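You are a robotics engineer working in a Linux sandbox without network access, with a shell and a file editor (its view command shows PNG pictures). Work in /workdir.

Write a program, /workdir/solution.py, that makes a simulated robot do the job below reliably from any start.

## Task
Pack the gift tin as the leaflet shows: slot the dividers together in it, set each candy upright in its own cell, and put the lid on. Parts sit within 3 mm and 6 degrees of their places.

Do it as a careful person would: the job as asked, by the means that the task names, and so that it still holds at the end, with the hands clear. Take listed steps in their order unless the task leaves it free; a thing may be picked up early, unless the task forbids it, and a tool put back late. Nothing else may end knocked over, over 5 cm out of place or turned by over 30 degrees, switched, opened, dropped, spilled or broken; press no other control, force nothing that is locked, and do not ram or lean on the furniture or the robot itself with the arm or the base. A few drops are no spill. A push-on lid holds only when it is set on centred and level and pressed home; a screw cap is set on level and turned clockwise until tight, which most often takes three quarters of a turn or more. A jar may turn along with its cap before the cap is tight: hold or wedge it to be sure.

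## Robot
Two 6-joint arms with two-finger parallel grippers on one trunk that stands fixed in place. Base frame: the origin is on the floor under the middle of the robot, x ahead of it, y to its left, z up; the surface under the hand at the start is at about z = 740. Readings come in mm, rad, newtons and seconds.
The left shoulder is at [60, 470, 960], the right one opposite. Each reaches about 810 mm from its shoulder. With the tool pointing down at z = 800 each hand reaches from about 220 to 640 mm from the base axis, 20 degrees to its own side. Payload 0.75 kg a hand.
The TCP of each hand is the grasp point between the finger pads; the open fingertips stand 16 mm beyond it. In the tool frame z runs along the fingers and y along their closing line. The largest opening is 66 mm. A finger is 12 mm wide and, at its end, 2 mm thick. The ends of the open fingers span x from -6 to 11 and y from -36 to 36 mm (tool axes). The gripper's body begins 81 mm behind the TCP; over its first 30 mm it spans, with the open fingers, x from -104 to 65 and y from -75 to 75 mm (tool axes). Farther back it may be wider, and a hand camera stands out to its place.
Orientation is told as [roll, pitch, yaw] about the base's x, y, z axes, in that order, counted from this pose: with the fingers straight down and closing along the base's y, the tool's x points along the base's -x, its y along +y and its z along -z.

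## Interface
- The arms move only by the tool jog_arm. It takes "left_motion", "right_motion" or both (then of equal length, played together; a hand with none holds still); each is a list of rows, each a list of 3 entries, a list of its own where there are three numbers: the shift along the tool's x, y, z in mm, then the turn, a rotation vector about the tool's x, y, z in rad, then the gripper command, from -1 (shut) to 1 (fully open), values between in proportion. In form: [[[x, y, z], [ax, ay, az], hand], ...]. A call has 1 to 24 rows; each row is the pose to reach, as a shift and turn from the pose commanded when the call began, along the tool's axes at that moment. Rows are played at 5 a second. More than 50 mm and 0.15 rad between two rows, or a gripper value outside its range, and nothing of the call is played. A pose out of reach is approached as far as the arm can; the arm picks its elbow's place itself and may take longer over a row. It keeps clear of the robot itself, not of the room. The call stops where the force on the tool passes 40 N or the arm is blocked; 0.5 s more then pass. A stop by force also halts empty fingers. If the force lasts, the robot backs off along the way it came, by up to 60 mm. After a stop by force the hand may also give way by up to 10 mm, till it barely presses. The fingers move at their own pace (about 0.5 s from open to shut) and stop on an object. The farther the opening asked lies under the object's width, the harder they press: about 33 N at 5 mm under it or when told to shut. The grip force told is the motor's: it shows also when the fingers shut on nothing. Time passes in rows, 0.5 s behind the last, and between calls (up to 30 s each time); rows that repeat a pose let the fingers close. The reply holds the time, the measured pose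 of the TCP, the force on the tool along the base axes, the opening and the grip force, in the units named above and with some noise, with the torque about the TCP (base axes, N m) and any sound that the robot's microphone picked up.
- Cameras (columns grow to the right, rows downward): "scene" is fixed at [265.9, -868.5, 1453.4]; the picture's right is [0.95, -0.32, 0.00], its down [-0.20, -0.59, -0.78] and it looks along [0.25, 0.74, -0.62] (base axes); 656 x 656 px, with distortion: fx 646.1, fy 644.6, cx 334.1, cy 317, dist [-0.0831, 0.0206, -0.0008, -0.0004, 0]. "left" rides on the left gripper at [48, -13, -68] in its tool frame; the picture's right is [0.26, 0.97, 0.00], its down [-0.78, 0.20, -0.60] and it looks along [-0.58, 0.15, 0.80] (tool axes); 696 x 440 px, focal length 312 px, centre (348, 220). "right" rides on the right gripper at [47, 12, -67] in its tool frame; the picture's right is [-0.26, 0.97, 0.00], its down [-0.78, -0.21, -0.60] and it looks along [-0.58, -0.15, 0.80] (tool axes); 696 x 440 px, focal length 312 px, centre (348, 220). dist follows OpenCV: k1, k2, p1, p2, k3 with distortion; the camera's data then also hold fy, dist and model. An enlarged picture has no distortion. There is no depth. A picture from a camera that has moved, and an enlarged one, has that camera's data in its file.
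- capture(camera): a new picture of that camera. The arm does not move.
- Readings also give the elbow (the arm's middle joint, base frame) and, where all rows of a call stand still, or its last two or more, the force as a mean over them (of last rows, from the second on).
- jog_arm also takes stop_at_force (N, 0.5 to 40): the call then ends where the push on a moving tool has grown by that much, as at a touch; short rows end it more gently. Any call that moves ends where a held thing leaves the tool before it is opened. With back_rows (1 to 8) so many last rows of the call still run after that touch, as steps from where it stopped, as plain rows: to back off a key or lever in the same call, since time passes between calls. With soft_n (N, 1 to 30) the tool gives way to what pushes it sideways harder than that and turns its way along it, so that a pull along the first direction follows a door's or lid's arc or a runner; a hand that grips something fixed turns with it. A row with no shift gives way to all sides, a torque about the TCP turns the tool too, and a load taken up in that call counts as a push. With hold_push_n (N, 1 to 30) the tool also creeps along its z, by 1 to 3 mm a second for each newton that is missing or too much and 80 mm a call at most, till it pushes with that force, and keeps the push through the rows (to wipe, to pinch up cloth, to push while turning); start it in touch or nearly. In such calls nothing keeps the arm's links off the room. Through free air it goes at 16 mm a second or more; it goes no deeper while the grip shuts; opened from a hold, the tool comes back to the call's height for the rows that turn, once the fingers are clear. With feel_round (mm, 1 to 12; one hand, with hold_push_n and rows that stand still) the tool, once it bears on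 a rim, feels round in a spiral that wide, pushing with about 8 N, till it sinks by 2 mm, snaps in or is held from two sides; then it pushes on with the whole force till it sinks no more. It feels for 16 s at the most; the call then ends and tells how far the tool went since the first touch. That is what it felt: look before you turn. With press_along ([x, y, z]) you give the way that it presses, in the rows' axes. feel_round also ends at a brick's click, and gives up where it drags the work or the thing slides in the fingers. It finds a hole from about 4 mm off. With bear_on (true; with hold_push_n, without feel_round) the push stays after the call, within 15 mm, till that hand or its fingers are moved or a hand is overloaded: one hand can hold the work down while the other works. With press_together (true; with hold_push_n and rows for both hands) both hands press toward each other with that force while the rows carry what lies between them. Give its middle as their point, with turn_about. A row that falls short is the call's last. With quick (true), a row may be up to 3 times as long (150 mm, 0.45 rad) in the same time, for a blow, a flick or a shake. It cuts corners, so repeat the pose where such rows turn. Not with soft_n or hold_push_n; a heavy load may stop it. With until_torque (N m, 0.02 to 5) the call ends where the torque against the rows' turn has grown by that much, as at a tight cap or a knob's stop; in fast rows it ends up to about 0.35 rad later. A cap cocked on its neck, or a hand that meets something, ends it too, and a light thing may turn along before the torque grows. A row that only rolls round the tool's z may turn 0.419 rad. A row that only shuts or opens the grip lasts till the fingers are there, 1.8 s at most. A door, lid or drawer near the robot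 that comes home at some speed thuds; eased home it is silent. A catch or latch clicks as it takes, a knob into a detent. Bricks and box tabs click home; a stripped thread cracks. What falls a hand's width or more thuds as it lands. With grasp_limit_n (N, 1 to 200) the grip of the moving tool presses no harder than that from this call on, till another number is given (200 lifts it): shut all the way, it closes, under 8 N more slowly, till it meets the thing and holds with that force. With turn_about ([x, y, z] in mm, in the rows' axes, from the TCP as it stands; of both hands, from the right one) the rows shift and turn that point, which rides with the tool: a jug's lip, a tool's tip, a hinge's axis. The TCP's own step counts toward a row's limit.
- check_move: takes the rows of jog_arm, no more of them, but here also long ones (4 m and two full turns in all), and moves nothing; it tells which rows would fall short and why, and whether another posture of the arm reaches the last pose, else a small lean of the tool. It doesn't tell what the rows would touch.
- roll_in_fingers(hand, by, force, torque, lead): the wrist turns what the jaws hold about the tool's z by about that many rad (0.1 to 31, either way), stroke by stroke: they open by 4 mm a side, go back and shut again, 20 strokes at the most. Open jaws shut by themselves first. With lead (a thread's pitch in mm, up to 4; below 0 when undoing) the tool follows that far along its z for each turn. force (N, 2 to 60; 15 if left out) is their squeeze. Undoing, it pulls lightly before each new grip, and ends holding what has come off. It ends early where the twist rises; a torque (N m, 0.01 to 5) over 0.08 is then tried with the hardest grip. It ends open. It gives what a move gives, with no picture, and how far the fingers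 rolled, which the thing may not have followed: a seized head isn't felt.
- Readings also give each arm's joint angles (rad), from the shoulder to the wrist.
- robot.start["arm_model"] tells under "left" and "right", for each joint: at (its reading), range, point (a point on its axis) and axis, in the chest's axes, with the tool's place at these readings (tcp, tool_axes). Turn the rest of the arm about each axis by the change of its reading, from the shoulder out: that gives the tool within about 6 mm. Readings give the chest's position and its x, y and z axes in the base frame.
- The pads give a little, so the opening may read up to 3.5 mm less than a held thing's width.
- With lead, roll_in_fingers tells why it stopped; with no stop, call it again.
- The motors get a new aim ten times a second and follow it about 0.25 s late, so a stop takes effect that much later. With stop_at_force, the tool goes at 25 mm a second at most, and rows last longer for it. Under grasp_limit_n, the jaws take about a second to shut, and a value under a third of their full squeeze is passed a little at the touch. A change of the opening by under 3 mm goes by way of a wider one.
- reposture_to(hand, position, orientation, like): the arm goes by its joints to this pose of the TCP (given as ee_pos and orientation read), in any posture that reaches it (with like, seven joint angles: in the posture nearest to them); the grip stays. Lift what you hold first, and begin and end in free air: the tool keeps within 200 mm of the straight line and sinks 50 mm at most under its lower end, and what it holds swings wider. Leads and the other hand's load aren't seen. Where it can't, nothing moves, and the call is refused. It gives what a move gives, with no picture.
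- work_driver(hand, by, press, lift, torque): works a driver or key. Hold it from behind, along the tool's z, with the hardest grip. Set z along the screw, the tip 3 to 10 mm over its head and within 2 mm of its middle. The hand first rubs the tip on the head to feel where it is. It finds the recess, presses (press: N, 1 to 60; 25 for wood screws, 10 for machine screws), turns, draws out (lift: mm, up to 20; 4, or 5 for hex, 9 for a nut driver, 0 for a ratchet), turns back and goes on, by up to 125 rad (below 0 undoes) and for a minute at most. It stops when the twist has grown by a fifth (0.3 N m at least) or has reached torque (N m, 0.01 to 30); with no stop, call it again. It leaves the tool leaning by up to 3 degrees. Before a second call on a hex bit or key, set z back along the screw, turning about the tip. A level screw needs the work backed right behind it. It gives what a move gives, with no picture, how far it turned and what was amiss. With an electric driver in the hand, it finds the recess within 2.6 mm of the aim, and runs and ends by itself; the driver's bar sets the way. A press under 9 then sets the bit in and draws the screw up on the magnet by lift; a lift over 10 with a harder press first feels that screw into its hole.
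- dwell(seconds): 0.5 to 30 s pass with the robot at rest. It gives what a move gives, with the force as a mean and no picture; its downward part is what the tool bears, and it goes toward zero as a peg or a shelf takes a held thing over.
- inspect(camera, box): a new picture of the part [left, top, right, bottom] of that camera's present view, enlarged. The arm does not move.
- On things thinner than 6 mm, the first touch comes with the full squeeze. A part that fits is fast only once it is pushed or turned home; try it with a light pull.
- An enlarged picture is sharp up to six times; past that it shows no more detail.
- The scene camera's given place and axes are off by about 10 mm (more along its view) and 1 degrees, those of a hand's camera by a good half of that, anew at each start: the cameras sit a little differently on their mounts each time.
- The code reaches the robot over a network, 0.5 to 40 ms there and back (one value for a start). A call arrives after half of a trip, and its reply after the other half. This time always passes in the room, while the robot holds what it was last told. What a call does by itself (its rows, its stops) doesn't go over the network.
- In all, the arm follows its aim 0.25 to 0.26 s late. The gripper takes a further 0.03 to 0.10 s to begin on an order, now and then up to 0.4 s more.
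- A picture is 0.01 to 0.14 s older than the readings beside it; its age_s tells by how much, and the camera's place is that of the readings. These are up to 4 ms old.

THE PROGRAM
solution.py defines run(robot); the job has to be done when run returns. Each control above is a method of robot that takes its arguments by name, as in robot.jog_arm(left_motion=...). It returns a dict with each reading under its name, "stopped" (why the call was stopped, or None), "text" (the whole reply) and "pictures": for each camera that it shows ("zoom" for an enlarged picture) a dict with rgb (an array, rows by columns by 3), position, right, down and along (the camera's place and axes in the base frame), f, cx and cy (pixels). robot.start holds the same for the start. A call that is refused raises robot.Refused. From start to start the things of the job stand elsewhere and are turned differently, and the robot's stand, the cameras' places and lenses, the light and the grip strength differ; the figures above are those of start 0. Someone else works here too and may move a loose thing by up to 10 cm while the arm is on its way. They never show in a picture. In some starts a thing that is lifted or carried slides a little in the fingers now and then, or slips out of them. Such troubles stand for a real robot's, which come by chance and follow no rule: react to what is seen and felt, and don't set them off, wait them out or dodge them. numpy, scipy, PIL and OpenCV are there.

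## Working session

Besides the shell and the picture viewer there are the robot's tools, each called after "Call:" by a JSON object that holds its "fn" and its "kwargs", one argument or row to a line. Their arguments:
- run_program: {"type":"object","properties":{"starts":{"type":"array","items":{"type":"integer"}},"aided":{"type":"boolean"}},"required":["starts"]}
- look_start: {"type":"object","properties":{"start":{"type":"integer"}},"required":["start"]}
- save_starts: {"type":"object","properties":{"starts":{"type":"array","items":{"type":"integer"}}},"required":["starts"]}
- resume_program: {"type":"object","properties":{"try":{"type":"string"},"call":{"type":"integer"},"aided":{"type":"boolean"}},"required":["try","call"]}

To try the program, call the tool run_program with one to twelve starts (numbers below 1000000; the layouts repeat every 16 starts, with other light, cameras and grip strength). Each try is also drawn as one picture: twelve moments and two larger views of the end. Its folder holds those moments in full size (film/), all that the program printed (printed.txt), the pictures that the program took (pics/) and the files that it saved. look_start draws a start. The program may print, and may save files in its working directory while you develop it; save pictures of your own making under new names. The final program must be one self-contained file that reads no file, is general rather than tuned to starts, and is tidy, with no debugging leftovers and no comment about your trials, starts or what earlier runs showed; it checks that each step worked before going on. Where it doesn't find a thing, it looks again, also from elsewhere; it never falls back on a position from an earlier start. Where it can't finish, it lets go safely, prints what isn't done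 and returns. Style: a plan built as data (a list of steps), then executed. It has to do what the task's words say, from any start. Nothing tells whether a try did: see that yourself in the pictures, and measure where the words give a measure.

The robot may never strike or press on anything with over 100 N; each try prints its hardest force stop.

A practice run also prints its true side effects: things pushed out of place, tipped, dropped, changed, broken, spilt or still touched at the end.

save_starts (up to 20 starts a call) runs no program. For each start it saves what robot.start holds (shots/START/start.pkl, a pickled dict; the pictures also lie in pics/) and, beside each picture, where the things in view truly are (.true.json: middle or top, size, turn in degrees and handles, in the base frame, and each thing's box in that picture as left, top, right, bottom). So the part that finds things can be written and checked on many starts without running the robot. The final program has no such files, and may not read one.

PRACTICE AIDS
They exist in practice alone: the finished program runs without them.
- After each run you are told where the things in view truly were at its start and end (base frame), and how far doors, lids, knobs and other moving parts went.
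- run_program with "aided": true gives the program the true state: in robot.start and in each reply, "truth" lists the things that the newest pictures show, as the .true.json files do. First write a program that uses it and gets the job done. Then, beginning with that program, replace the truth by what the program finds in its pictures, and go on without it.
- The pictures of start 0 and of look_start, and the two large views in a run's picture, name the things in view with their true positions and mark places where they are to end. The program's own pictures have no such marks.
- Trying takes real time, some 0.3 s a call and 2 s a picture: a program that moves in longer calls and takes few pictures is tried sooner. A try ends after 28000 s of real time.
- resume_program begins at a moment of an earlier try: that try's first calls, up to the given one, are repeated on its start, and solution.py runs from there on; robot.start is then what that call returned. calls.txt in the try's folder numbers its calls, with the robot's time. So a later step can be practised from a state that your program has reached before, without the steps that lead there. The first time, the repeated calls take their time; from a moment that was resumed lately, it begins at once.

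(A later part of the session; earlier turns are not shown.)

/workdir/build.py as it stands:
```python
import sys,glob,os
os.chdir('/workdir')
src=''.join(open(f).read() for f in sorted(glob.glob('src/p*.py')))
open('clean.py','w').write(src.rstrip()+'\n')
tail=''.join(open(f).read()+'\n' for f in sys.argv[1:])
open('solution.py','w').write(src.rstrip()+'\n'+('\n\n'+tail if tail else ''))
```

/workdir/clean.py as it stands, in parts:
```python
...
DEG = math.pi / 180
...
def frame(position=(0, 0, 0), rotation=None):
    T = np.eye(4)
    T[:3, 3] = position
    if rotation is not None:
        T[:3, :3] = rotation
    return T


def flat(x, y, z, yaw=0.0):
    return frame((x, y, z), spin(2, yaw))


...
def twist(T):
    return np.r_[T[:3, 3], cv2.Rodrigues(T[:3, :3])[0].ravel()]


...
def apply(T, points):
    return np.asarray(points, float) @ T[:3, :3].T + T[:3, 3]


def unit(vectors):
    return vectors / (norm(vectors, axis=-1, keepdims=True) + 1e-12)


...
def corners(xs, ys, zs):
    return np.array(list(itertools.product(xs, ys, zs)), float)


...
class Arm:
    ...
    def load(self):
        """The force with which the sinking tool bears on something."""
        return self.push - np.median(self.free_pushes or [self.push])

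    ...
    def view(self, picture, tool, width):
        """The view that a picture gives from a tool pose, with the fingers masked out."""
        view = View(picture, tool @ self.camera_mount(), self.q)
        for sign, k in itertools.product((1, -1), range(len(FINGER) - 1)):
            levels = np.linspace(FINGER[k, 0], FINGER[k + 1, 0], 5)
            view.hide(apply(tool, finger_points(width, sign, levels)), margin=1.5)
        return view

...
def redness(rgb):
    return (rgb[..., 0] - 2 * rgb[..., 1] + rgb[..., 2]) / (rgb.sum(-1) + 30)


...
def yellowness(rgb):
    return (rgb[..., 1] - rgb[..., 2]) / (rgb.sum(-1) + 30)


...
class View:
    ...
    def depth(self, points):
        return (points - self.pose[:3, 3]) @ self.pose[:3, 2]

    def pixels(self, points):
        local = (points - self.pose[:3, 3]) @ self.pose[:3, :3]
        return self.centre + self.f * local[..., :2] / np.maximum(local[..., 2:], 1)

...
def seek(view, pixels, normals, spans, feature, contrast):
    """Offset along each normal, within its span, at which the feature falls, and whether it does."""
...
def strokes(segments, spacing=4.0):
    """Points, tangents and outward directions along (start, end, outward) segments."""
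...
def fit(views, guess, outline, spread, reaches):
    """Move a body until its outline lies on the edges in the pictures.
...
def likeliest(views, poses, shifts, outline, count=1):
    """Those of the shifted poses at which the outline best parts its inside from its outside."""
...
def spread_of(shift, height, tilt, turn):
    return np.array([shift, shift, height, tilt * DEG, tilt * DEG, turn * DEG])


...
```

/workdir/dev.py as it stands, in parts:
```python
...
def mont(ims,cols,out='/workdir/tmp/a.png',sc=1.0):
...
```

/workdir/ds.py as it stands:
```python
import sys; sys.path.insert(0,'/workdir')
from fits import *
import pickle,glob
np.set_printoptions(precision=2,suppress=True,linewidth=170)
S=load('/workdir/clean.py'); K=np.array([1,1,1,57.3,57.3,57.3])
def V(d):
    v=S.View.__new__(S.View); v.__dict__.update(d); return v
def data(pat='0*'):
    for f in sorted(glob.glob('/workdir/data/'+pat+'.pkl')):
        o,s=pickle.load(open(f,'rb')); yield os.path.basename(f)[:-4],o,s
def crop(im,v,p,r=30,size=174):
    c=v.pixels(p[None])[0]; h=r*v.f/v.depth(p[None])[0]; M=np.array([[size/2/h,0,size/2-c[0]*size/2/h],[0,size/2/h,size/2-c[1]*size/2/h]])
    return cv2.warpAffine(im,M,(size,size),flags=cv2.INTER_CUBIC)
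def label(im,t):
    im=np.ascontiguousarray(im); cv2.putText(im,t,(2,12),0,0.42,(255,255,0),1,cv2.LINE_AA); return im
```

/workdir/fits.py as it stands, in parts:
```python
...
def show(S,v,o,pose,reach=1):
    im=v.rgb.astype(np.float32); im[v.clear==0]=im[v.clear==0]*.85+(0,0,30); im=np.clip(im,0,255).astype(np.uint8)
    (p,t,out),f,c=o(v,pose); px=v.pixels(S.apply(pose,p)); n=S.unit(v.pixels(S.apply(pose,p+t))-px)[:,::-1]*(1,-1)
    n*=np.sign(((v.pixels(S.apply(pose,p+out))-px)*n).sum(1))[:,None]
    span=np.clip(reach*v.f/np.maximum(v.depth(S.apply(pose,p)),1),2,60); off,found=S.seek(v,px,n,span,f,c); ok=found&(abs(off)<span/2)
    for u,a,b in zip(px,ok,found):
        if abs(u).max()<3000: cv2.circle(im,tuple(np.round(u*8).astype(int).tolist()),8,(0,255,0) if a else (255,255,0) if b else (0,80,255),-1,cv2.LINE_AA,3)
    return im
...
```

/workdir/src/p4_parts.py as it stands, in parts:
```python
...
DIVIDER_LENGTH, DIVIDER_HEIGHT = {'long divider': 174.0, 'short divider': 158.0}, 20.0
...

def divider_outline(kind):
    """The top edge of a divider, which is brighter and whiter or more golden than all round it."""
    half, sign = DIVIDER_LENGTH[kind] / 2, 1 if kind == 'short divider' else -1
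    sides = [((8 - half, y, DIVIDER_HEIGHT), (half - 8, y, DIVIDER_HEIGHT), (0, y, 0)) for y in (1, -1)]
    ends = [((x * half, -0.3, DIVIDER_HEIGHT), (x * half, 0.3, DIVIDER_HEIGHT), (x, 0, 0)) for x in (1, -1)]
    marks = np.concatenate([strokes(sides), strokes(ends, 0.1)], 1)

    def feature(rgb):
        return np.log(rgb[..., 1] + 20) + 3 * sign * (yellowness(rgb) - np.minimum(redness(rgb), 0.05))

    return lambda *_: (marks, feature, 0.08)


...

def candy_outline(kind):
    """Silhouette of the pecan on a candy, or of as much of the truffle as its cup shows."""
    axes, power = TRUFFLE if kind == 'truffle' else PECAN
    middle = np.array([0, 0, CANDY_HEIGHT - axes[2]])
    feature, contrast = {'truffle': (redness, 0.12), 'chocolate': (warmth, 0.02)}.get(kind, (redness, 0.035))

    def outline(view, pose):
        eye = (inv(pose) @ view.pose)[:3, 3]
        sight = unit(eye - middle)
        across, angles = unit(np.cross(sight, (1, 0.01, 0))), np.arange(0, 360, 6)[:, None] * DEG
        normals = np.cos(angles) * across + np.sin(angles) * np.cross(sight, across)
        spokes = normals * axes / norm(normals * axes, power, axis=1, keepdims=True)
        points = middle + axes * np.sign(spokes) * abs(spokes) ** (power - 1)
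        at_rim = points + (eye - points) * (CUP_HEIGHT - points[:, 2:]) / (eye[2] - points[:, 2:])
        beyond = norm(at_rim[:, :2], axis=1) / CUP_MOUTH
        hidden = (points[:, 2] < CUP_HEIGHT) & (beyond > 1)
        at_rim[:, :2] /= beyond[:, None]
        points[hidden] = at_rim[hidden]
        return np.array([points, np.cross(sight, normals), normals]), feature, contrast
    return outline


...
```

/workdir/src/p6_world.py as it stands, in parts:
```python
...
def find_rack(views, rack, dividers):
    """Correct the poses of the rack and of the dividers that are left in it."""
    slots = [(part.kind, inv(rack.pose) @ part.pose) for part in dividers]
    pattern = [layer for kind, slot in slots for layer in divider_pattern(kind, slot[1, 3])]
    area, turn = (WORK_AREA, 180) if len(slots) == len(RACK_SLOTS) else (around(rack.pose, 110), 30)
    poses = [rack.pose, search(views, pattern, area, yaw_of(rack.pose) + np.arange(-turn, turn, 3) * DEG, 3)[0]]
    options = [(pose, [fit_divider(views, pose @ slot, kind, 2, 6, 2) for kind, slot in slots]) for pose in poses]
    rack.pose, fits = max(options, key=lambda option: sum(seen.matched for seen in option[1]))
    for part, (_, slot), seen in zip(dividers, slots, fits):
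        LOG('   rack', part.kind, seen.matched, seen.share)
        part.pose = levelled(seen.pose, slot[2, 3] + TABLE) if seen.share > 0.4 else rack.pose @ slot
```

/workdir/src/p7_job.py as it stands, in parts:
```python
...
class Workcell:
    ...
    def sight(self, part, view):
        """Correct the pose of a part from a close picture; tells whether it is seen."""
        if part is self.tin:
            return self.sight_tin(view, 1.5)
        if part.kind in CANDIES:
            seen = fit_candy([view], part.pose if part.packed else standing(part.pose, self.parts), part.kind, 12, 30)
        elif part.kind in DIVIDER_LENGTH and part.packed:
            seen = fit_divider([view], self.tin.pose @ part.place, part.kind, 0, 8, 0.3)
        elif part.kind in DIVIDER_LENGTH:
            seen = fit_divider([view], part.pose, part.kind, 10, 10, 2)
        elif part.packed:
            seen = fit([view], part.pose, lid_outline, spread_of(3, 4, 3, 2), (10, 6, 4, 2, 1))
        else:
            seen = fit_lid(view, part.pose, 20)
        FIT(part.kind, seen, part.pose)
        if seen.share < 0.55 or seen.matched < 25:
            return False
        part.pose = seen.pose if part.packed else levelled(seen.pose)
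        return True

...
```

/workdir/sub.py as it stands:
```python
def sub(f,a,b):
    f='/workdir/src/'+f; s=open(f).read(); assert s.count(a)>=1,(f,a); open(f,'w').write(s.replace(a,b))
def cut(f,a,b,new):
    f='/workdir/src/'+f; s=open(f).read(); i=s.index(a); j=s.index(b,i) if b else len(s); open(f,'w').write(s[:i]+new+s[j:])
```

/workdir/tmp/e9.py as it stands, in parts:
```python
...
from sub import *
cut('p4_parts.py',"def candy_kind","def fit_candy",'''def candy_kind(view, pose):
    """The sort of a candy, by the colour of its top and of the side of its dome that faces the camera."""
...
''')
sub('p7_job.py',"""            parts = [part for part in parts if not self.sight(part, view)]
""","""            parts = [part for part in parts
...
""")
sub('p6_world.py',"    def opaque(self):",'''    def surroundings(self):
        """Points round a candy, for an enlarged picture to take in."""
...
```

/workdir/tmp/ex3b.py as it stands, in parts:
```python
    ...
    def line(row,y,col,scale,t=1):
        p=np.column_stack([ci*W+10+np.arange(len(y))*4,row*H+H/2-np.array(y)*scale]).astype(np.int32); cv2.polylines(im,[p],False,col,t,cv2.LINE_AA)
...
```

View /workdir/tmp/a.png

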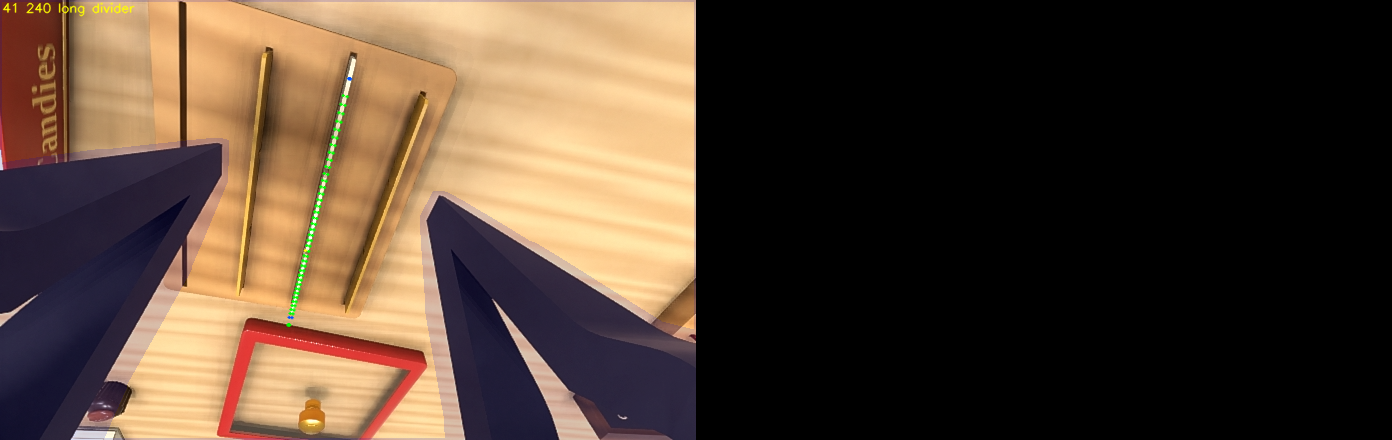

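```bash
cd /workdir && cat > tmp/divs.py <<'E'
import pickle,sys,glob,re,numpy as np
A=[]
for d in sorted(sum((glob.glob('/workdir/runs/'+p+'_*') for p in sys.argv[1:]),[])):
    L=pickle.load(open(d+'/log.pkl','rb')); kind=None; n=0
    for l in open(d+'/notes.txt'):
        w=l.replace('[',' ').replace(']',' ').split()
        if len(w)<3: continue
        if w[1]=='transfer': kind=w[3]; n=0
        if w[1] in('trimmed','touch') and w[2]=='ends':
            c=int(w[0]); T=next((r['truth'] for _,_,r in L[c::-1] if r.get('truth')),None)
            if not T: continue
            tin=[t for t in T if t['name']=='gift tin']; dv=[t for t in T if kind in t['name'] and 'divider' in t['name']]
            if not tin or not dv: continue
            if w[1]=='trimmed':
                tin=tin[0]; t=max(dv,key=lambda t:t['centre'][2]); y=np.radians(tin['yaw']); R=np.array([[np.cos(y),np.sin(y)],[-np.sin(y),np.cos(y)]])
                p=R@(np.array(t['centre'][:2])-tin['centre'][:2]); al,ac=(p[0],abs(p[1])-26.67) if kind=='long' else (p[1],abs(p[0])-29.33)
                cur=(al,ac,t.get('tilt',0),float(w[6])); n+=1
            else:
                z=float(w[8]); 
                if n==1: A.append((kind=='long',*cur,z))
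                if (z>8.5 and n<5) or (n>1 and z<8.5) or (n==1 and abs(cur[0])>3.5): print(d[-11:],c,kind,'try',n,'along %.1f across %.1f tilt %d (believed along %.1f)'%cur,'z',z)
A=np.array(A)
for k in (1,0): B=A[A[:,0]==k]; print('long' if k else 'short',len(B),'along rms %.1f across rms %.1f'%tuple(np.sqrt((B[:,1:3]**2).mean(0))),'first try in',(B[:,-1]<8.5).sum())
E
python tmp/divs.py 030 032 033
```

```text
030_start25 208 long try 1 along -5.1 across 0.6 tilt 12 (believed along 0.1) z 22.4
030_start25 240 long try 2 along -6.1 across 0.8 tilt 13 (believed along 1.7) z 22.7
030_start25 265 long try 3 along -7.1 across 1.1 tilt 13 (believed along 1.2) z 22.5
030_start25 300 long try 4 along -4.0 across -0.6 tilt 13 (believed along 0.1) z 22.4
030_start25 639 long try 1 along -7.8 across -0.6 tilt 13 (believed along -0.4) z 22.9
030_start25 664 long try 2 along -9.5 across 0.8 tilt 13 (believed along -0.2) z 23.0
030_start25 692 long try 3 along -9.9 across 1.7 tilt 13 (believed along 0.6) z 22.9
030_start25 719 long try 4 along -8.7 across -1.0 tilt 13 (believed along -0.0) z 23.0
030_start25 1024 long try 1 along 99.4 across 5.8 tilt 90 (believed along -2.6) z 35.9
030_start25 1063 long try 2 along 126.7 across -5.2 tilt 84 (believed along 0.1) z 14.5
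030_start25 1098 long try 3 along 128.1 across -5.7 tilt 84 (believed along -0.0) z 13.9
030_start25 1132 long try 4 along 127.7 across -3.4 tilt 84 (believed along 0.0) z 13.6
030_start25 1201 long try 6 along 130.5 across 0.5 tilt 84 (believed along 0.1) z 4.6
030_start28 412 short try 1 along 0.5 across -0.3 tilt 0 (believed along 0.3) z 9.5
030_start28 443 short try 2 along -0.4 across 0.7 tilt 0 (believed along 0.3) z 1.8
030_start29 239 long try 1 along -0.2 across 1.2 tilt 1 (believed along 2.2) z 11.3
030_start29 266 long try 2 along -0.4 across 0.3 tilt 5 (believed along -0.5) z 11.0
030_start29 296 long try 3 along 0.3 across -0.7 tilt 5 (believed along 1.3) z 7.2
033_start33 230 long try 1 along -0.9 across -1.7 tilt 1 (believed along -1.2) z 8.7
033_start33 284 long try 2 along 3.1 across -0.5 tilt 17 (believed along 1.0) z 19.3
033_start33 319 long try 3 along 4.1 across -1.5 tilt 24 (believed along -0.5) z 19.2
033_start33 373 long try 4 along 2.1 across 0.4 tilt 11 (believed along -0.5) z 15.8
033_start33 476 long try 6 along -0.9 across -1.7 tilt 2 (believed along -4.8) z 0.4
033_start41 280 long try 1 along 10.0 across 0.1 tilt 11 (believed along -1.3) z 23.4
033_start41 329 long try 2 along 6.6 across 1.2 tilt 13 (believed along 3.6) z 23.1
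033_start41 363 long try 3 along 9.6 across -2.1 tilt 14 (believed along 1.9) z 23.2
033_start41 411 long try 4 along 11.6 across 1.6 tilt 14 (believed along -0.7) z 23.7
long 47 along rms 14.6 across rms 1.2 first try in 41
short 41 along rms 0.8 across rms 0.9 first try in 40
```

```bash
cd /workdir && cat > tmp/t41.py <<'E'
import pickle,sys,numpy as np
L=pickle.load(open('/workdir/runs/'+sys.argv[1]+'/log.pkl','rb'))
a,b=int(sys.argv[2]),int(sys.argv[3]); key=sys.argv[4]; step=int(sys.argv[5]) if len(sys.argv)>5 else 1
for i in range(a,b,step):
    n,k,r=L[i]
    s='left' if 'left_motion' in k or k.get('camera')=='left' else 'right'
    T=r.get('truth') or []; tin=[t for t in T if t['name']=='gift tin']
    if not tin or n!='jog_arm': continue
    tin=tin[0]; y=np.radians(tin['yaw']); R=np.array([[np.cos(y),np.sin(y)],[-np.sin(y),np.cos(y)]])
    o=['(%.0f %.0f z%.0f y%d t%d)'%(*(R@(np.array(t['centre'][:2])-tin['centre'][:2])),t['centre'][2]-740,(t['yaw']-tin['yaw']+90)%180-90,t.get('tilt',0)) for t in T if key in t['name'] and np.hypot(*(np.array(t['centre'][:2])-tin['centre'][:2]))<150]
    print(i,'F%.0f'%r[s+'_wrist_force'][2],*o,end=' | ')
E
python tmp/t41.py 033_start33 218 290 long; echo; python tmp/t41.py 030_start29 228 300 long 2
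```

```text
218 F2 (-1 -26 z35 y0 t1) | 219 F2 (-1 -25 z33 y0 t1) | 220 F2 (-1 -25 z31 y0 t1) | 221 F4 (-1 -25 z30 y0 t1) | 222 F4 (0 -24 z30 y0 t1) | 223 F4 (1 -25 z28 y1 t0) | 224 F5 (1 -25 z28 y1 t0) | 225 F4 (1 -25 z26 y1 t2) | 226 F5 (1 -25 z26 y1 t2) | 227 F4 (1 -25 z24 y1 t3) | 228 F6 (1 -25 z23 y1 t4) | 229 F6 (1 -25 z21 y1 t5) | 230 F9 (1 -25 z21 y1 t6) | 231 F-3 (-1 -27 z69 y1 t5) | 232 F-3 (-1 -27 z81 y0 t6) | 233 F2 (-1 -26 z83 y0 t6) | 234 F2 (0 -26 z79 y0 t6) | 235 F2 (1 -25 z76 y0 t6) | 236 F2 (1 -25 z74 y0 t6) | 237 F2 (0 -25 z71 y0 t6) | 238 F2 (0 -26 z69 y0 t6) | 239 F1 (1 -28 z67 y21 t10) | 240 F2 (1 -27 z63 y21 t10) | 241 F2 (0 -26 z57 y21 t10) | 242 F2 (0 -27 z51 y21 t10) | 243 F1 (0 -26 z45 y22 t10) | 244 F3 (0 -26 z39 y22 t10) | 245 F2 (-1 -27 z33 y22 t10) | 246 F2 (-1 -27 z27 y22 t9) | 247 F1 (-1 -28 z20 y22 t10) | 248 F5 (-1 -28 z17 y22 t9) | 249 F5 (0 -28 z15 y22 t9) | 250 F5 (0 -28 z14 y22 t9) | 251 F4 (0 -28 z13 y22 t9) | 252 F8 (0 -28 z13 y22 t9) | 253 F-4 (-1 -28 z60 y22 t9) | 254 F6 (-97 -30 z129 y-5 t21) | 256 F1 (1 -26 z84 y0 t20) | 257 F2 (2 -27 z84 y0 t19) | 258 F2 (2 -26 z79 y0 t19) | 259 F3 (3 -25 z77 y0 t19) | 260 F2 (3 -26 z74 y0 t19) | 261 F1 (3 -25 z73 y0 t19) | 262 F2 (3 -26 z70 y0 t19) | 263 F1 (3 -27 z68 y23 t20) | 264 F2 (2 -27 z64 y23 t20) | 265 F2 (2 -26 z59 y23 t20) | 266 F1 (2 -25 z56 y23 t20) | 267 F2 (2 -26 z54 y23 t20) | 268 F1 (2 -26 z51 y23 t20) | 269 F2 (2 -25 z51 y0 t19) | 270 F2 (3 -26 z46 y0 t19) | 271 F2 (2 -26 z43 y0 t19) | 272 F3 (2 -26 z41 y0 t19) | 273 F4 (2 -25 z41 y0 t19) | 274 F4 (3 -25 z40 y1 t19) | 275 F4 (3 -25 z39 y1 t18) | 276 F5 (3 -25 z38 y1 t17) | 277 F4 (3 -25 z38 y0 t17) | 278 F4 (3 -25 z38 y0 t17) | 279 F4 (3 -26 z37 y0 t17) | 280 F4 (3 -26 z37 y0 t16) | 281 F5 (3 -26 z35 y0 t15) | 282 F5 (4 -27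 z35 y0 t15) | 283 F5 (4 -27 z34 y0 t14) | 284 F8 (4 -27 z32 y-1 t13) | 285 F-4 (4 -28 z80 y0 t13) | 286 F4 (-95 -29 z128 y-4 t26) | 288 F0 (3 -24 z85 y0 t25) | 289 F2 (4 -24 z86 y0 t25) | 
228 F-0 (-1 27 z32 y-1 t0) (-0 -27 z13 y0 t0) | 230 F1 (0 29 z32 y0 t1) (-0 -27 z13 y0 t0) | 232 F2 (0 29 z31 y0 t1) (-0 -27 z13 y0 t0) | 234 F2 (2 28 z28 y0 t1) (1 -27 z13 y0 t0) | 236 F5 (0 28 z26 y1 t3) (0 -27 z13 y0 t0) | 238 F5 (1 27 z23 y1 t4) (0 -27 z13 y0 t0) | 240 F-3 (-1 28 z68 y1 t5) (0 -26 z13 y1 t0) | 244 F2 (-1 29 z70 y1 t5) (0 -26 z13 y1 t0) | 246 F2 (-2 28 z62 y1 t6) (0 -26 z13 y1 t0) | 248 F2 (-2 26 z57 y1 t5) (0 -26 z13 y1 t0) | 250 F1 (-2 25 z53 y-11 t6) (0 -26 z13 y1 t0) | 252 F2 (-3 24 z47 y-11 t6) (0 -26 z13 y1 t0) | 254 F1 (-1 27 z44 y1 t5) (0 -26 z13 y1 t0) | 256 F1 (-0 27 z38 y1 t5) (1 -26 z13 y1 t0) | 258 F2 (-0 27 z34 y1 t5) (1 -26 z13 y1 t0) | 260 F1 (0 28 z32 y1 t5) (1 -26 z13 y1 t0) | 262 F2 (0 28 z28 y1 t5) (1 -26 z13 y1 t0) | 264 F2 (-1 28 z25 y1 t5) (0 -26 z13 y1 t0) | 266 F7 (0 27 z20 y0 t5) (-0 -27 z13 y0 t0) | 268 F-1 (45 26 z111 y0 t5) (-0 -27 z13 y0 t0) | 270 F-1 (-1 27 z68 y0 t5) (-0 -27 z13 y0 t0) | 272 F2 (0 26 z66 y0 t5) (-0 -27 z13 y0 t0) | 274 F1 (-0 25 z60 y0 t5) (-0 -27 z13 y0 t0) | 276 F1 (-1 26 z57 y0 t5) (-0 -27 z13 y0 t0) | 278 F1 (-0 25 z53 y-12 t6) (-0 -27 z13 y0 t0) | 280 F1 (-1 26 z51 y-12 t6) (-0 -27 z13 y0 t0) | 282 F1 (-1 26 z48 y-12 t6) (-0 -27 z13 y0 t0) | 284 F2 (-0 25 z43 y0 t5) (1 -27 z13 y0 t0) | 286 F2 (0 26 z37 y0 t5) (1 -27 z13 y0 t0) | 288 F1 (0 26 z32 y0 t5) (1 -27 z13 y0 t0) | 290 F2 (0 26 z29 y0 t5) (1 -27 z13 y0 t0) | 292 F2 (0 26 z26 y0 t5) (1 -27 z13 y0 t0) | 294 F2 (0 27 z20 y0 t5) (-0 -27 z13 y0 t0) | 296 F6 (0 27 z17 y0 t3) (-0 -27 z13 y0 t0) | 298 F4 (0 27 z15 y0 t2) (1 -27 z13 y0 t0) | 
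```

```bash
cd /workdir && grep -E 'transfer.*divider' runs/033_*/notes.txt | sed 's/.*start//; s/notes.txt//; s/  */ /g' | awk '{for(i=1;i<=NF;i++) if($i=="lean") print $4,$(i+1)}' | sort | uniq -c | tr '\n' ';'; echo; grep -E 'transfer.*divider' runs/033_start33/notes.txt | head -2; python - <<'E'
import pickle
L=pickle.load(open('/workdir/runs/033_start33/log.pkl','rb'))
for i in (231,232,253,254,256,285,286,288):
    n,k,r=L[i]; s='left' if 'left_motion' in k else 'right'
    print(i,r[s+'_ee_pos'],r[s+'_orientation'],len(k[s+'_motion']),[(t['centre'],t['yaw'],t['tilt']) for t in r['truth'] if 'long' in t['name'] and t['centre'][2]>770])
E
ls runs/033_start33/pics | sed -n '1,400p' | grep -E '^(25[0-9]|28[0-9])' 
```

```text
      4 long -15;      4 long -5;     15 long 0;      1 long 15;      1 long 25;      1 short -10;      1 short -15;      1 short -20;      2 short -5;     13 short 0;      1 short 10;      1 short 15;
[176] transfer right long divider [393.04  69.09] -> [351.72 -75.28] lean 25 [ 1.06  0.64  1.72 -0.54  0.68  1.55]
[484] transfer left long divider [391.74 149.05] -> [345.39 -20.59] lean 15 [-1.12  0.91  1.11  0.24  1.05 -1.33]
231 [347.4, -89.5, 822.1] [0.033, -0.34, -0.073] 8 [([348.0, -75.0, 809.0], 3.0, 5)]
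232 [346.9, -89.3, 834.2] [0.028, -0.351, -0.078] 6 [([348.0, -75.0, 821.0], 2.0, 6)]
253 [347.6, -89.9, 813.6] [-0.1, -0.326, 0.337] 8 [([348.0, -76.0, 800.0], 24.0, 9)]
254 [246.6, -96.1, 879.8] [0.033, -0.382, -0.11] 12 [([252.0, -81.0, 869.0], -3.0, 21)]
256 [346.8, -89.3, 835.3] [0.031, -0.349, -0.084] 10 [([350.0, -74.0, 824.0], 2.0, 20)]
285 [348.1, -91.2, 831.8] [0.036, -0.344, -0.094] 8 [([351.0, -76.0, 820.0], 2.0, 13)]
286 [246.3, -95.5, 877.4] [0.03, -0.379, -0.106] 10 [([252.0, -80.0, 868.0], -2.0, 26)]
288 [345.2, -86.8, 835.5] [0.029, -0.346, -0.084] 10 [([350.0, -72.0, 825.0], 2.0, 25)]
```

```bash
cd /workdir && python - <<'E'
import pickle,glob,re
for d in sorted(glob.glob('/workdir/runs/033_*')):
    L=pickle.load(open(d+'/log.pkl','rb')); c=[int(l[1:l.index(']')]) for l in open(d+'/notes.txt') if 'gripped lid' in l]
    if not c: continue
    o=[]
    for i in range(c[0],c[0]+9):
        n,k,r=L[i]
        if n!='jog_arm': continue
        s='left' if 'left_motion' in k else 'right'; t=[t for t in r['truth'] if 'lid' in t['name']]
        if t: o.append('x%.0f z%.0f t%d dz%.0f F%.0f'%(t[0]['centre'][0],t[0]['centre'][2],t[0]['tilt'],r[s+'_ee_pos'][2]-t[0]['centre'][2],r[s+'_wrist_force'][2]))
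    print(d[-2:],' | '.join(o))
E
cat > tmp/e1.py <<'E'
import sys; sys.path.insert(0,'/workdir')
from ds import *
out=[]
for n,o,s in data():
    out+=[dict(e,run=n) for e in o if e['what'] in S.DIVIDER_LENGTH and not e['packed']]
pickle.dump(out,open('/workdir/tmp/loose_div.pkl','wb')); print(len(out))
E
python tmp/e1.py
```

```text
33 x664 z759 t0 dz21 F4 | x661 z777 t0 dz21 F-3 | x228 z861 t0 dz19 F-4 | x227 z862 t1 dz18 F-3 | x347 z820 t4 dz19 F1
37 x633 z759 t0 dz17 F5 | x632 z776 t0 dz17 F-4 | x328 z858 t0 dz17 F-2 | x276 z866 t1 dz16 F-2 | x342 z822 t0 dz16 F-1
39 x735 z759 t0 dz21 F5 | x733 z776 t0 dz22 F-3 | x597 z951 t1 dz24 F-2 | x227 z869 t0 dz23 F1 | x348 z823 t0 dz23 F0
40 x630 z759 t0 dz17 F2 | x628 z777 t0 dz18 F-4 | x390 z866 t1 dz20 F-2 | x356 z824 t0 dz20 F-1 | x357 z824 t0 dz21 F-0
42 x734 z759 t0 dz25 F3 | x731 z773 t1 dz26 F-4 | x343 z868 t1 dz21 F1 | x350 z820 t0 dz24 F-0 | x350 z822 t0 dz24 F1
43 x642 z759 t0 dz18 F3 | x641 z777 t0 dz18 F-3 | x453 z858 t1 dz17 F-2 | x432 z865 t0 dz16 F-1 | x344 z824 t0 dz16 F0
44 x689 z759 t0 dz16 F4 | x687 z776 t0 dz16 F-5 | x451 z860 t1 dz23 F-2 | x223 z900 t0 dz24 F-3 | x340 z816 t1 dz24 F-0
45 x655 z759 t0 dz14 F2 | x655 z780 t0 dz14 F-2 | x399 z864 t0 dz15 F-3 | x206 z908 t0 dz17 F-2 | x355 z823 t0 dz17 F-0
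47 x647 z759 t0 dz16 F4 | x645 z779 t0 dz16 F-4 | x584 z820 t1 dz17 F-2 | x456 z864 t1 dz16 F1 | x342 z823 t0 dz16 F-3
92
```

```bash
cd /workdir && cat > tmp/ed1.py <<'E'
import sys; sys.path.insert(0,'/workdir')
from sub import *
cut('p4_parts.py','def divider_outline(kind):','def candy_outline','''def divider_outline(kind, tips=False):
    """The top edge of a divider, which is brighter and whiter or more golden than all round it.

    With tips, only its last stretch at either end, and the lack of it just beyond.
    """
    half, sign = DIVIDER_LENGTH[kind] / 2, 1 if kind == 'short divider' else -1
    sides = [((8 - half, y, DIVIDER_HEIGHT), (half - 8, y, DIVIDER_HEIGHT), (0, y, 0)) for y in (1, -1)]
    ends = [((x * half, -0.3, DIVIDER_HEIGHT), (x * half, 0.3, DIVIDER_HEIGHT), (x, 0, 0)) for x in (1, -1)]
    marks = np.concatenate([strokes(sides), strokes(ends, 0.1)], 1)
    if tips:
        marks = strokes([((x * (half + 0.5 * way), y, DIVIDER_HEIGHT), (x * (half + 12 * way), y, DIVIDER_HEIGHT),
                          (0, -way * y, 0)) for x, y, way in corners(*[(1, -1)] * 3)], 1)

    def feature(rgb):
        return np.log(rgb[..., 1] + 20) + 3 * sign * (yellowness(rgb) - np.minimum(redness(rgb), 0.05))

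    return lambda *_: (marks, feature, 0.08)


def fit_divider(views, guess, kind, along, across, height):
    """A divider whose place is known to within so many mm along it, across it and in height."""
    steps, outline = np.arange(-across, across + 0.1), divider_outline(kind)
    turns = [guess @ flat(0, 0, 0, yaw * DEG) for yaw in steps / 2]
    rough = likeliest(views, turns, corners([0], steps, [0]), outline)
    seen = fit(views, rough[0], outline, spread_of(3, height, 0.1, 2) * (0.01, 1, 1, 1, 1, 1), (3, 2, 1.2, 0.8))
    if not along:
        return seen
    rough = likeliest(views, [seen.pose], corners(np.arange(-along, along + 0.1), [0], [0]), divider_outline(kind, True))
    return fit(views, rough[0], outline, spread_of(2, height, 0.1, 2), (2, 1.2, 0.8))


''')
E
python tmp/ed1.py && python build.py && cat > tmp/e2.py <<'E'
import sys; sys.path.insert(0,'/workdir')
from ds import *
D=pickle.load(open('/workdir/tmp/loose_div.pkl','rb')); ims=[]; R=[]
for e in D:
    v=V(e['view']); k=e['kind']; r=S.fit_divider([v],e['guess'],k,20,10,2)
    r2=S.fit_divider([v],e['guess']@S.frame((-8,3,0)),k,20,10,2)
    d=S.twist(S.inv(e['pose'])@r.pose)*K; t=min((t for t in e['truth'] if k in t['name']),key=lambda t:np.hypot(*(np.array(t['centre'][:2])-e['guess'][:2,3])))
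    te=S.apply(S.inv(r.pose),t['centre']); R.append([te[0],te[1],d[0],S.twist(S.inv(r2.pose)@r.pose)[0],r.share])
    if abs(d[0])>1.2 or abs(R[-1][3])>1 or r.share<.6: print(e['run'],e['call'],k,'moved',d[:3],'true',te[:2],'alt %.1f'%R[-1][3],round(r.share,2)); ims.append(label(show(S,v,S.divider_outline(k),r.pose),e['run']+' %d'%e['call']))
R=np.array(R); print(np.median(abs(R),0),np.percentile(abs(R),90,axis=0))
mont(ims[:6],2)
E
python tmp/e2.py
```

```text
030_start20 211 long divider moved [ 0.13 -0.04  0.27] true [-0.62  2.41] alt -1.1 0.89
030_start20 260 long divider moved [-3.58  0.    0.06] true [0.81 1.62] alt -0.0 0.92
030_start20 313 short divider moved [-1.79 -0.02  0.13] true [-0.42  1.43] alt -1.3 0.88
030_start20 364 short divider moved [ 3.19 -0.01  0.03] true [-1.54  1.92] alt 0.3 0.95
030_start21 219 long divider moved [ 1.73 -0.12  1.05] true [ 2.18 -0.2 ] alt -0.0 0.93
030_start21 374 short divider moved [ 2.98  0.07 -0.67] true [ 1.35 -1.03] alt -0.1 0.93
030_start22 189 long divider moved [ 1.6  -0.03  0.24] true [-0.61 -1.79] alt 0.0 0.94
030_start22 238 long divider moved [-2.19  0.02 -0.22] true [ 1.89 -1.8 ] alt 0.2 0.9
030_start23 241 long divider moved [-1.63 -0.12  1.15] true [4.99 3.15] alt -1.6 0.91
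030_start25 161 long divider moved [ 5.74  0.08 -0.86] true [-2.64 -5.16] alt -0.0 0.94
030_start25 601 long divider moved [ 8.15 -0.    0.11] true [-2.1  -5.13] alt -0.0 0.93
030_start26 305 long divider moved [ 0.67  0.08 -0.6 ] true [12.51 -6.41] alt -4.4 0.91
030_start27 284 long divider moved [ 1.59 -0.01  0.56] true [-2.56 -0.44] alt -0.0 0.94
030_start27 345 short divider moved [ 1.4   0.01 -0.07] true [-2.69 -0.92] alt 0.0 1.0
030_start27 447 short divider moved [ 4.94  0.01 -0.11] true [-218.75  164.16] alt -0.2 0.46
030_start28 374 short divider moved [ 1.53  0.02 -0.16] true [1.88 2.61] alt 1.5 0.93
030_start28 452 short divider moved [-0.29 -0.02  0.21] true [0.66 3.41] alt 1.7 0.93
030_start29 193 long divider moved [ 1.59  0.02 -0.1 ] true [-10.06   3.48] alt -0.1 0.92
030_start29 367 short divider moved [-0.9  -0.06  0.84] true [-9.28  3.11] alt -1.7 0.9
030_start30 443 short divider moved [-1.55 -0.04  0.27] true [-6.78  6.51] alt -1.5 0.94
030_start31 278 long divider moved [ 1.4  -0.03  0.39] true [-0.55 -1.29] alt -0.0 0.93
033_start33 489 long divider moved [ 2.36  0.13 -1.36] true [-2.87 -0.72] alt 2.2 1.0
033_start33 600 short divider moved [ 1.61  0.01 -0.05] true [-2.62 -1.51] alt -0.0 0.94
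033_start36 289 long divider moved [-3.38  0.05 -0.62] true [-1.44  0.71] alt 0.1 0.94
033_start37 406 short divider moved [ 1.47  0.04 -0.47] true [ 0.3  -0.15] alt -0.0 0.99
033_start40 284 long divider moved [ 1.68 -0.01  0.25] true [-2.14 -5.  ] alt 0.0 0.93
033_start41 240 long divider moved [-8.59  0.01 -0.08] true [-2.25 -8.15] alt 0.0 0.94
033_start41 806 long divider moved [-10.65  -0.01  -0.35] true [-2.96  1.43] alt 14.6 0.43
033_start41 876 long divider moved [ 1.61 -0.01 -0.08] true [-5.08  1.9 ] alt 15.4 0.42
033_start41 946 long divider moved [ 3.14 -0.    0.02] true [-7.1   1.75] alt 16.8 0.41
033_start42 238 long divider moved [ 1.75 -0.01  0.42] true [ 9.46 -7.73] alt -0.0 0.94
033_start42 351 short divider moved [ 1.42 -0.02  0.52] true [ 9.95 -8.42] alt 0.0 0.94
[2.75 2.32 0.11 0.03 0.94] [9.99 7.65 2.92 1.49 1.  ]
```

```bash
cd /workdir && cat > tmp/e3.py <<'E'
import sys; sys.path.insert(0,'/workdir')
from ds import *
D=pickle.load(open('/workdir/tmp/loose_div.pkl','rb')); ims=[]
for e in D:
    if f"{e['run'][-2:]}:{e['call']}" not in sys.argv[1:]: continue
    v=V(e['view']); k=e['kind']; r=S.fit_divider([v],e['guess'],k,20,10,2); h=S.DIVIDER_LENGTH[k]/2
    for x in (h,-h):
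        p=S.apply(r.pose,(x,0,20)); c=v.pixels(p[None])[0]; Z=7; M=np.array([[Z,0,87-c[0]*Z],[0,Z,87-c[1]*Z]]); im=cv2.warpAffine(v.rgb,M,(174,174),flags=cv2.INTER_CUBIC)
        for T,col in ((e['pose'],(255,0,0)),(r.pose,(0,255,0))):
            u=(v.pixels(S.apply(T,[(x,-4,20),(x,-2,20),(x,2,20),(x,4,20)]))-c)*Z+87; u=u.astype(int)
            cv2.line(im,tuple(u[0].tolist()),tuple(u[1].tolist()),col,1); cv2.line(im,tuple(u[2].tolist()),tuple(u[3].tolist()),col,1)
        ims.append(label(im,f"{e['run'][-2:]}:{e['call']} {v.depth(p[None])[0]:.0f}"))
mont(ims,8)
E
python tmp/e3.py 20:260 20:364 21:374 36:289 20:313 22:238 26:305 33:489 42:238 28:452 29:367 30:443
```

```text
(no output)
```

View /workdir/tmp/a.png

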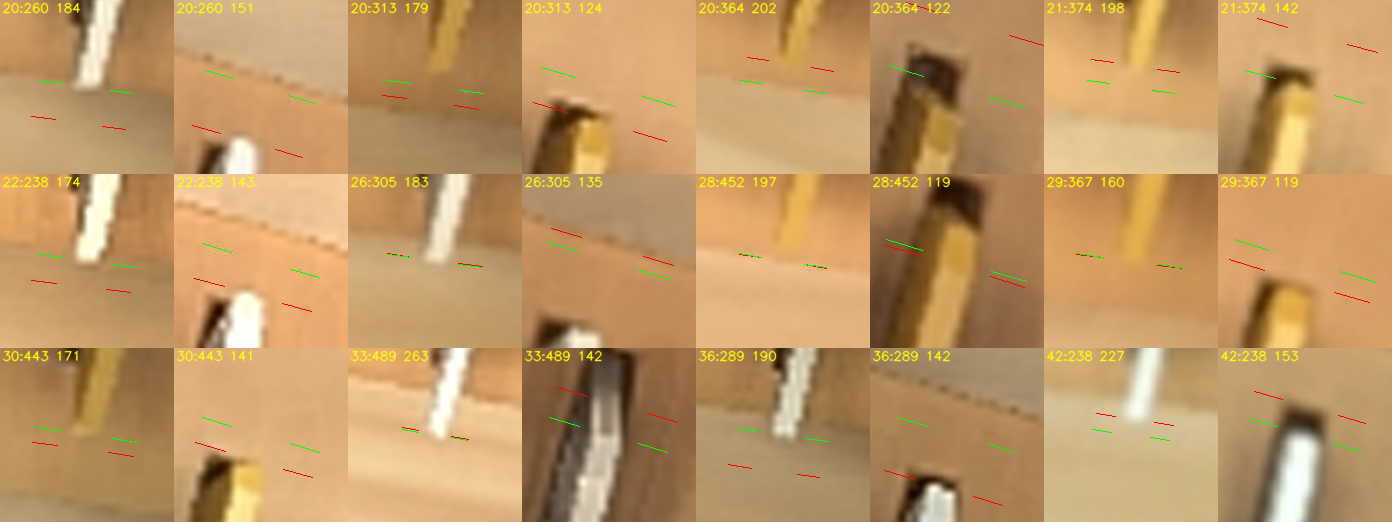

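```bash
cd /workdir && cat > tmp/ed1.py <<'E'
import sys; sys.path.insert(0,'/workdir')
from sub import *
cut('p4_parts.py','def fit_divider(','def candy_outline','''def fit_divider(views, guess, kind, across, height):
    """The line of a divider whose place is known to within so many mm across it and in height."""
    steps, outline = np.arange(-across, across + 0.1), divider_outline(kind)
    turns = [guess @ flat(0, 0, 0, yaw * DEG) for yaw in steps / 2]
    rough = likeliest(views, turns, corners([0], steps, [0]), outline)
    return fit(views, rough[0], outline, spread_of(3, height, 0.1, 2) * (0.01, 1, 1, 1, 1, 1), (3, 2, 1.2, 0.8))


def fit_loose_divider(view, guess, kind):
    """A divider in the rack: first its line, then its two ends, which also tell how far away it is."""
    pose = fit_divider([view], guess, kind, 12, 1).pose
    _, y, z = (inv(pose) @ view.pose)[:3, 3]
    shifts = corners(np.arange(-20, 21.0), [0], np.arange(-9, 10.0))
    shifts[:, 1] = shifts[:, 2] * y / (z - DIVIDER_HEIGHT)
    rough = likeliest([view], [pose], shifts, divider_outline(kind, tips=True))
    return fit([view], rough[0], divider_outline(kind), spread_of(2, 3, 0.1, 2), (2, 1.2, 0.8))


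''')
sub('p6_world.py','kind, 2, 6, 2)','kind, 6, 2)')
sub('p7_job.py','part.kind, 0, 8, 0.3)','part.kind, 8, 0.3)')
sub('p7_job.py','fit_divider([view], part.pose, part.kind, 10, 10, 2)','fit_loose_divider(view, part.pose, part.kind)')
E
python tmp/ed1.py && python build.py && sed -i 's/S.fit_divider(\[v\],\(.*\),k,20,10,2)/S.fit_loose_divider(v,\1,k)/' tmp/e2.py tmp/e3.py && cat > tmp/e2.py <<'E'
import sys; sys.path.insert(0,'/workdir')
from ds import *
D=pickle.load(open('/workdir/tmp/loose_div.pkl','rb')); ims=[]; R=[]
for e in D:
    v=V(e['view']); k=e['kind']; r=S.fit_loose_divider(v,e['guess'],k); r2=S.fit_loose_divider(v,e['guess']@S.frame((-8,3,1.5)),k)
    d=S.twist(S.inv(e['pose'])@r.pose)*K; a=S.twist(S.inv(r2.pose)@r.pose)
    (p,t,o),f,c=S.divider_outline(k)(); p,t,o=p[-6:],t[-6:],o[-6:]
    px=v.pixels(S.apply(r.pose,p)); n=S.unit(v.pixels(S.apply(r.pose,p+o))-px); off,found=S.seek(v,px,n,np.full(6,3.),f,c)
    R.append([d[0],d[2],a[0],a[2],r.pose[2,3]-746,r.share])
    if abs(a[0])>1.2 or r.share<.6 or not found[[1,4]].all() or abs(off[[1,4]]).max()>1.2 or abs(R[-1][4])>5: print(e['run'][-2:],e['call'],k,'moved',d[[0,2]],'alt',a[[0,2]],'z %.1f'%R[-1][4],round(r.share,2),found[[1,4]],off[[1,4]])
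R=np.array(R); print(np.median(R,0),np.percentile(abs(R),90,axis=0))
E
python tmp/e2.py; python tmp/e3.py 20:260 20:364 21:374 36:289 20:313 22:238 26:305 33:489 42:238 28:452 29:367 30:443
```

```text
20 260 long divider moved [-1.72 -2.3 ] alt [-0.76  1.  ] z -2.3 0.9 [ True  True] [-2.31 -2.3 ]
23 241 long divider moved [-1.86  1.41] alt [-0.2   0.22] z 0.7 0.92 [ True  True] [-3.5 -4.5]
25 601 long divider moved [ 8.75 -4.78] alt [ 1.26 -1.01] z -4.7 0.97 [ True  True] [-0.02  0.  ]
27 447 short divider moved [-1.09 -9.05] alt [-1.1  -1.35] z -9.0 0.47 [ True  True] [0.43 0.01]
32 218 long divider moved [ 0.35 -0.37] alt [-0.17  0.25] z -0.5 0.92 [ True  True] [-2.58 -2.55]
33 178 long divider moved [-3.91  2.56] alt [ 0.1  -0.13] z 3.0 0.94 [ True  True] [-1.3 -2.5]
33 543 short divider moved [-0.26  1.21] alt [ 0.02 -0.09] z 1.4 0.99 [ True  True] [-0.08 -2.5 ]
36 235 long divider moved [-0.68 -1.51] alt [-3.08  2.49] z -1.5 0.97 [ True  True] [-2.12 -2.05]
36 289 long divider moved [-0.57 -3.63] alt [ 1.52 -1.61] z -3.6 0.97 [ True  True] [ 0.01 -0.06]
36 398 short divider moved [ 0.28 -2.75] alt [-1.71  1.23] z -2.1 0.97 [ True  True] [0.14 0.  ]
39 319 short divider moved [-0.03  0.08] alt [ 1.97 -1.71] z -0.0 0.97 [ True  True] [-0.05 -0.11]
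41 240 long divider moved [-9.14 -3.33] alt [-0.78  0.67] z -3.1 0.93 [ True  True] [-1.88 -1.83]
41 806 long divider moved [-15.83  -9.27] alt [ 1.63 -1.64] z -8.8 0.56 [ True  True] [-0.02 -0.08]
41 876 long divider moved [-5.04 -9.45] alt [ 2.06 -2.34] z -9.2 0.56 [ True  True] [-0.05 -0.04]
41 946 long divider moved [-5.76 -8.77] alt [ 1.07 -1.27] z -8.5 0.5 [False False] [-1.39 -1.43]
45 162 long divider moved [-0.05  0.16] alt [-1.24  1.22] z -0.2 1.0 [ True  True] [-0.08 -0.08]
[-0.   -1.29  0.   -0.02 -1.43  0.98] [3.97 3.48 1.06 1.23 3.6  1.  ]
```

View /workdir/tmp/a.png

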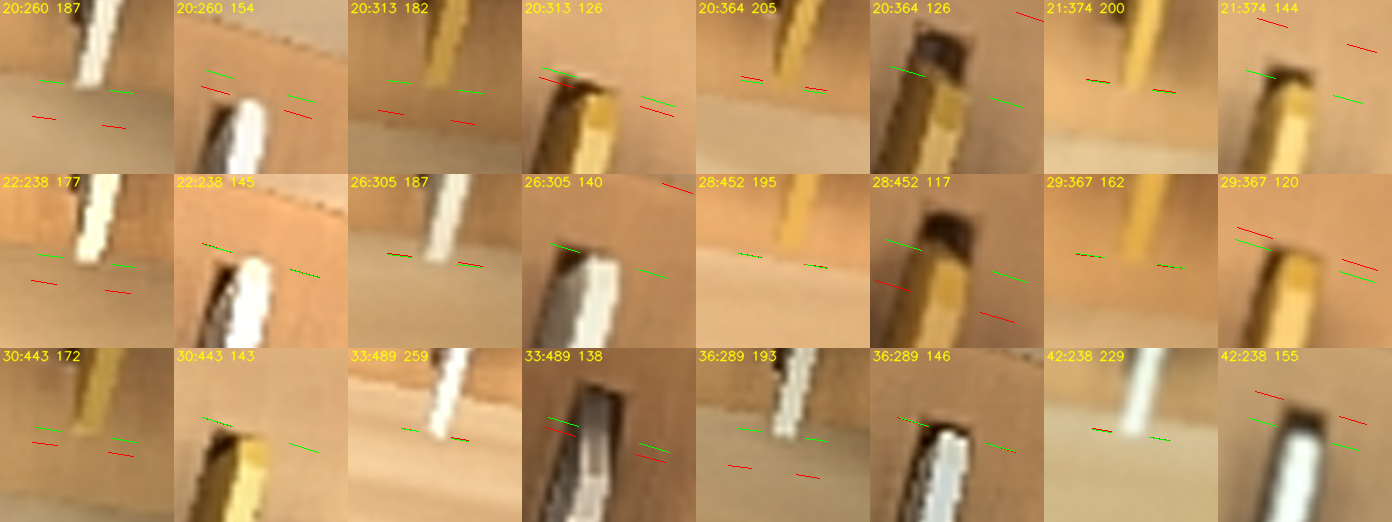

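```bash
cd /workdir && cat > tmp/e4.py <<'E'
import sys; sys.path.insert(0,'/workdir')
from ds import *
D=pickle.load(open('/workdir/tmp/loose_div.pkl','rb')); ims=[]; R=[]
for e in D:
    v=V(e['view']); k=e['kind']; r=S.fit_loose_divider(v,e['guess'],k); h=S.DIVIDER_LENGTH[k]/2; eye=(S.inv(r.pose)@v.pose)[:3,3]
    R.append((abs(eye[0])-h,eye[2],r.pose[2,3]-746))
    if f"{e['run'][-2:]}:{e['call']}" in sys.argv[1:]: print(e['run'],e['call'],abs(eye[0])-h,eye); ims.append(show(S,v,S.divider_outline(k),r.pose))
R=np.array(R); print(np.percentile(R,[0,10,50,90,100],axis=0)); mont(ims,2)
E
python tmp/e4.py 20:313 28:452 20:260 36:235
```

```text
030_start20 260 -47.491143890022215 [-39.51 -18.53 184.94]
030_start20 313 -21.209303200997567 [-57.79 -18.46 161.66]
030_start28 452 6.151240265973655 [-85.15 -14.01 150.53]
033_start36 235 8.457311126349907 [-95.46  -7.94 168.56]
[[-47.49 144.6   -9.21]
 [-27.69 157.98  -3.43]
 [  7.67 174.3   -1.43]
 [ 17.39 192.14   0.74]
 [ 63.25 200.13   3.62]]
```

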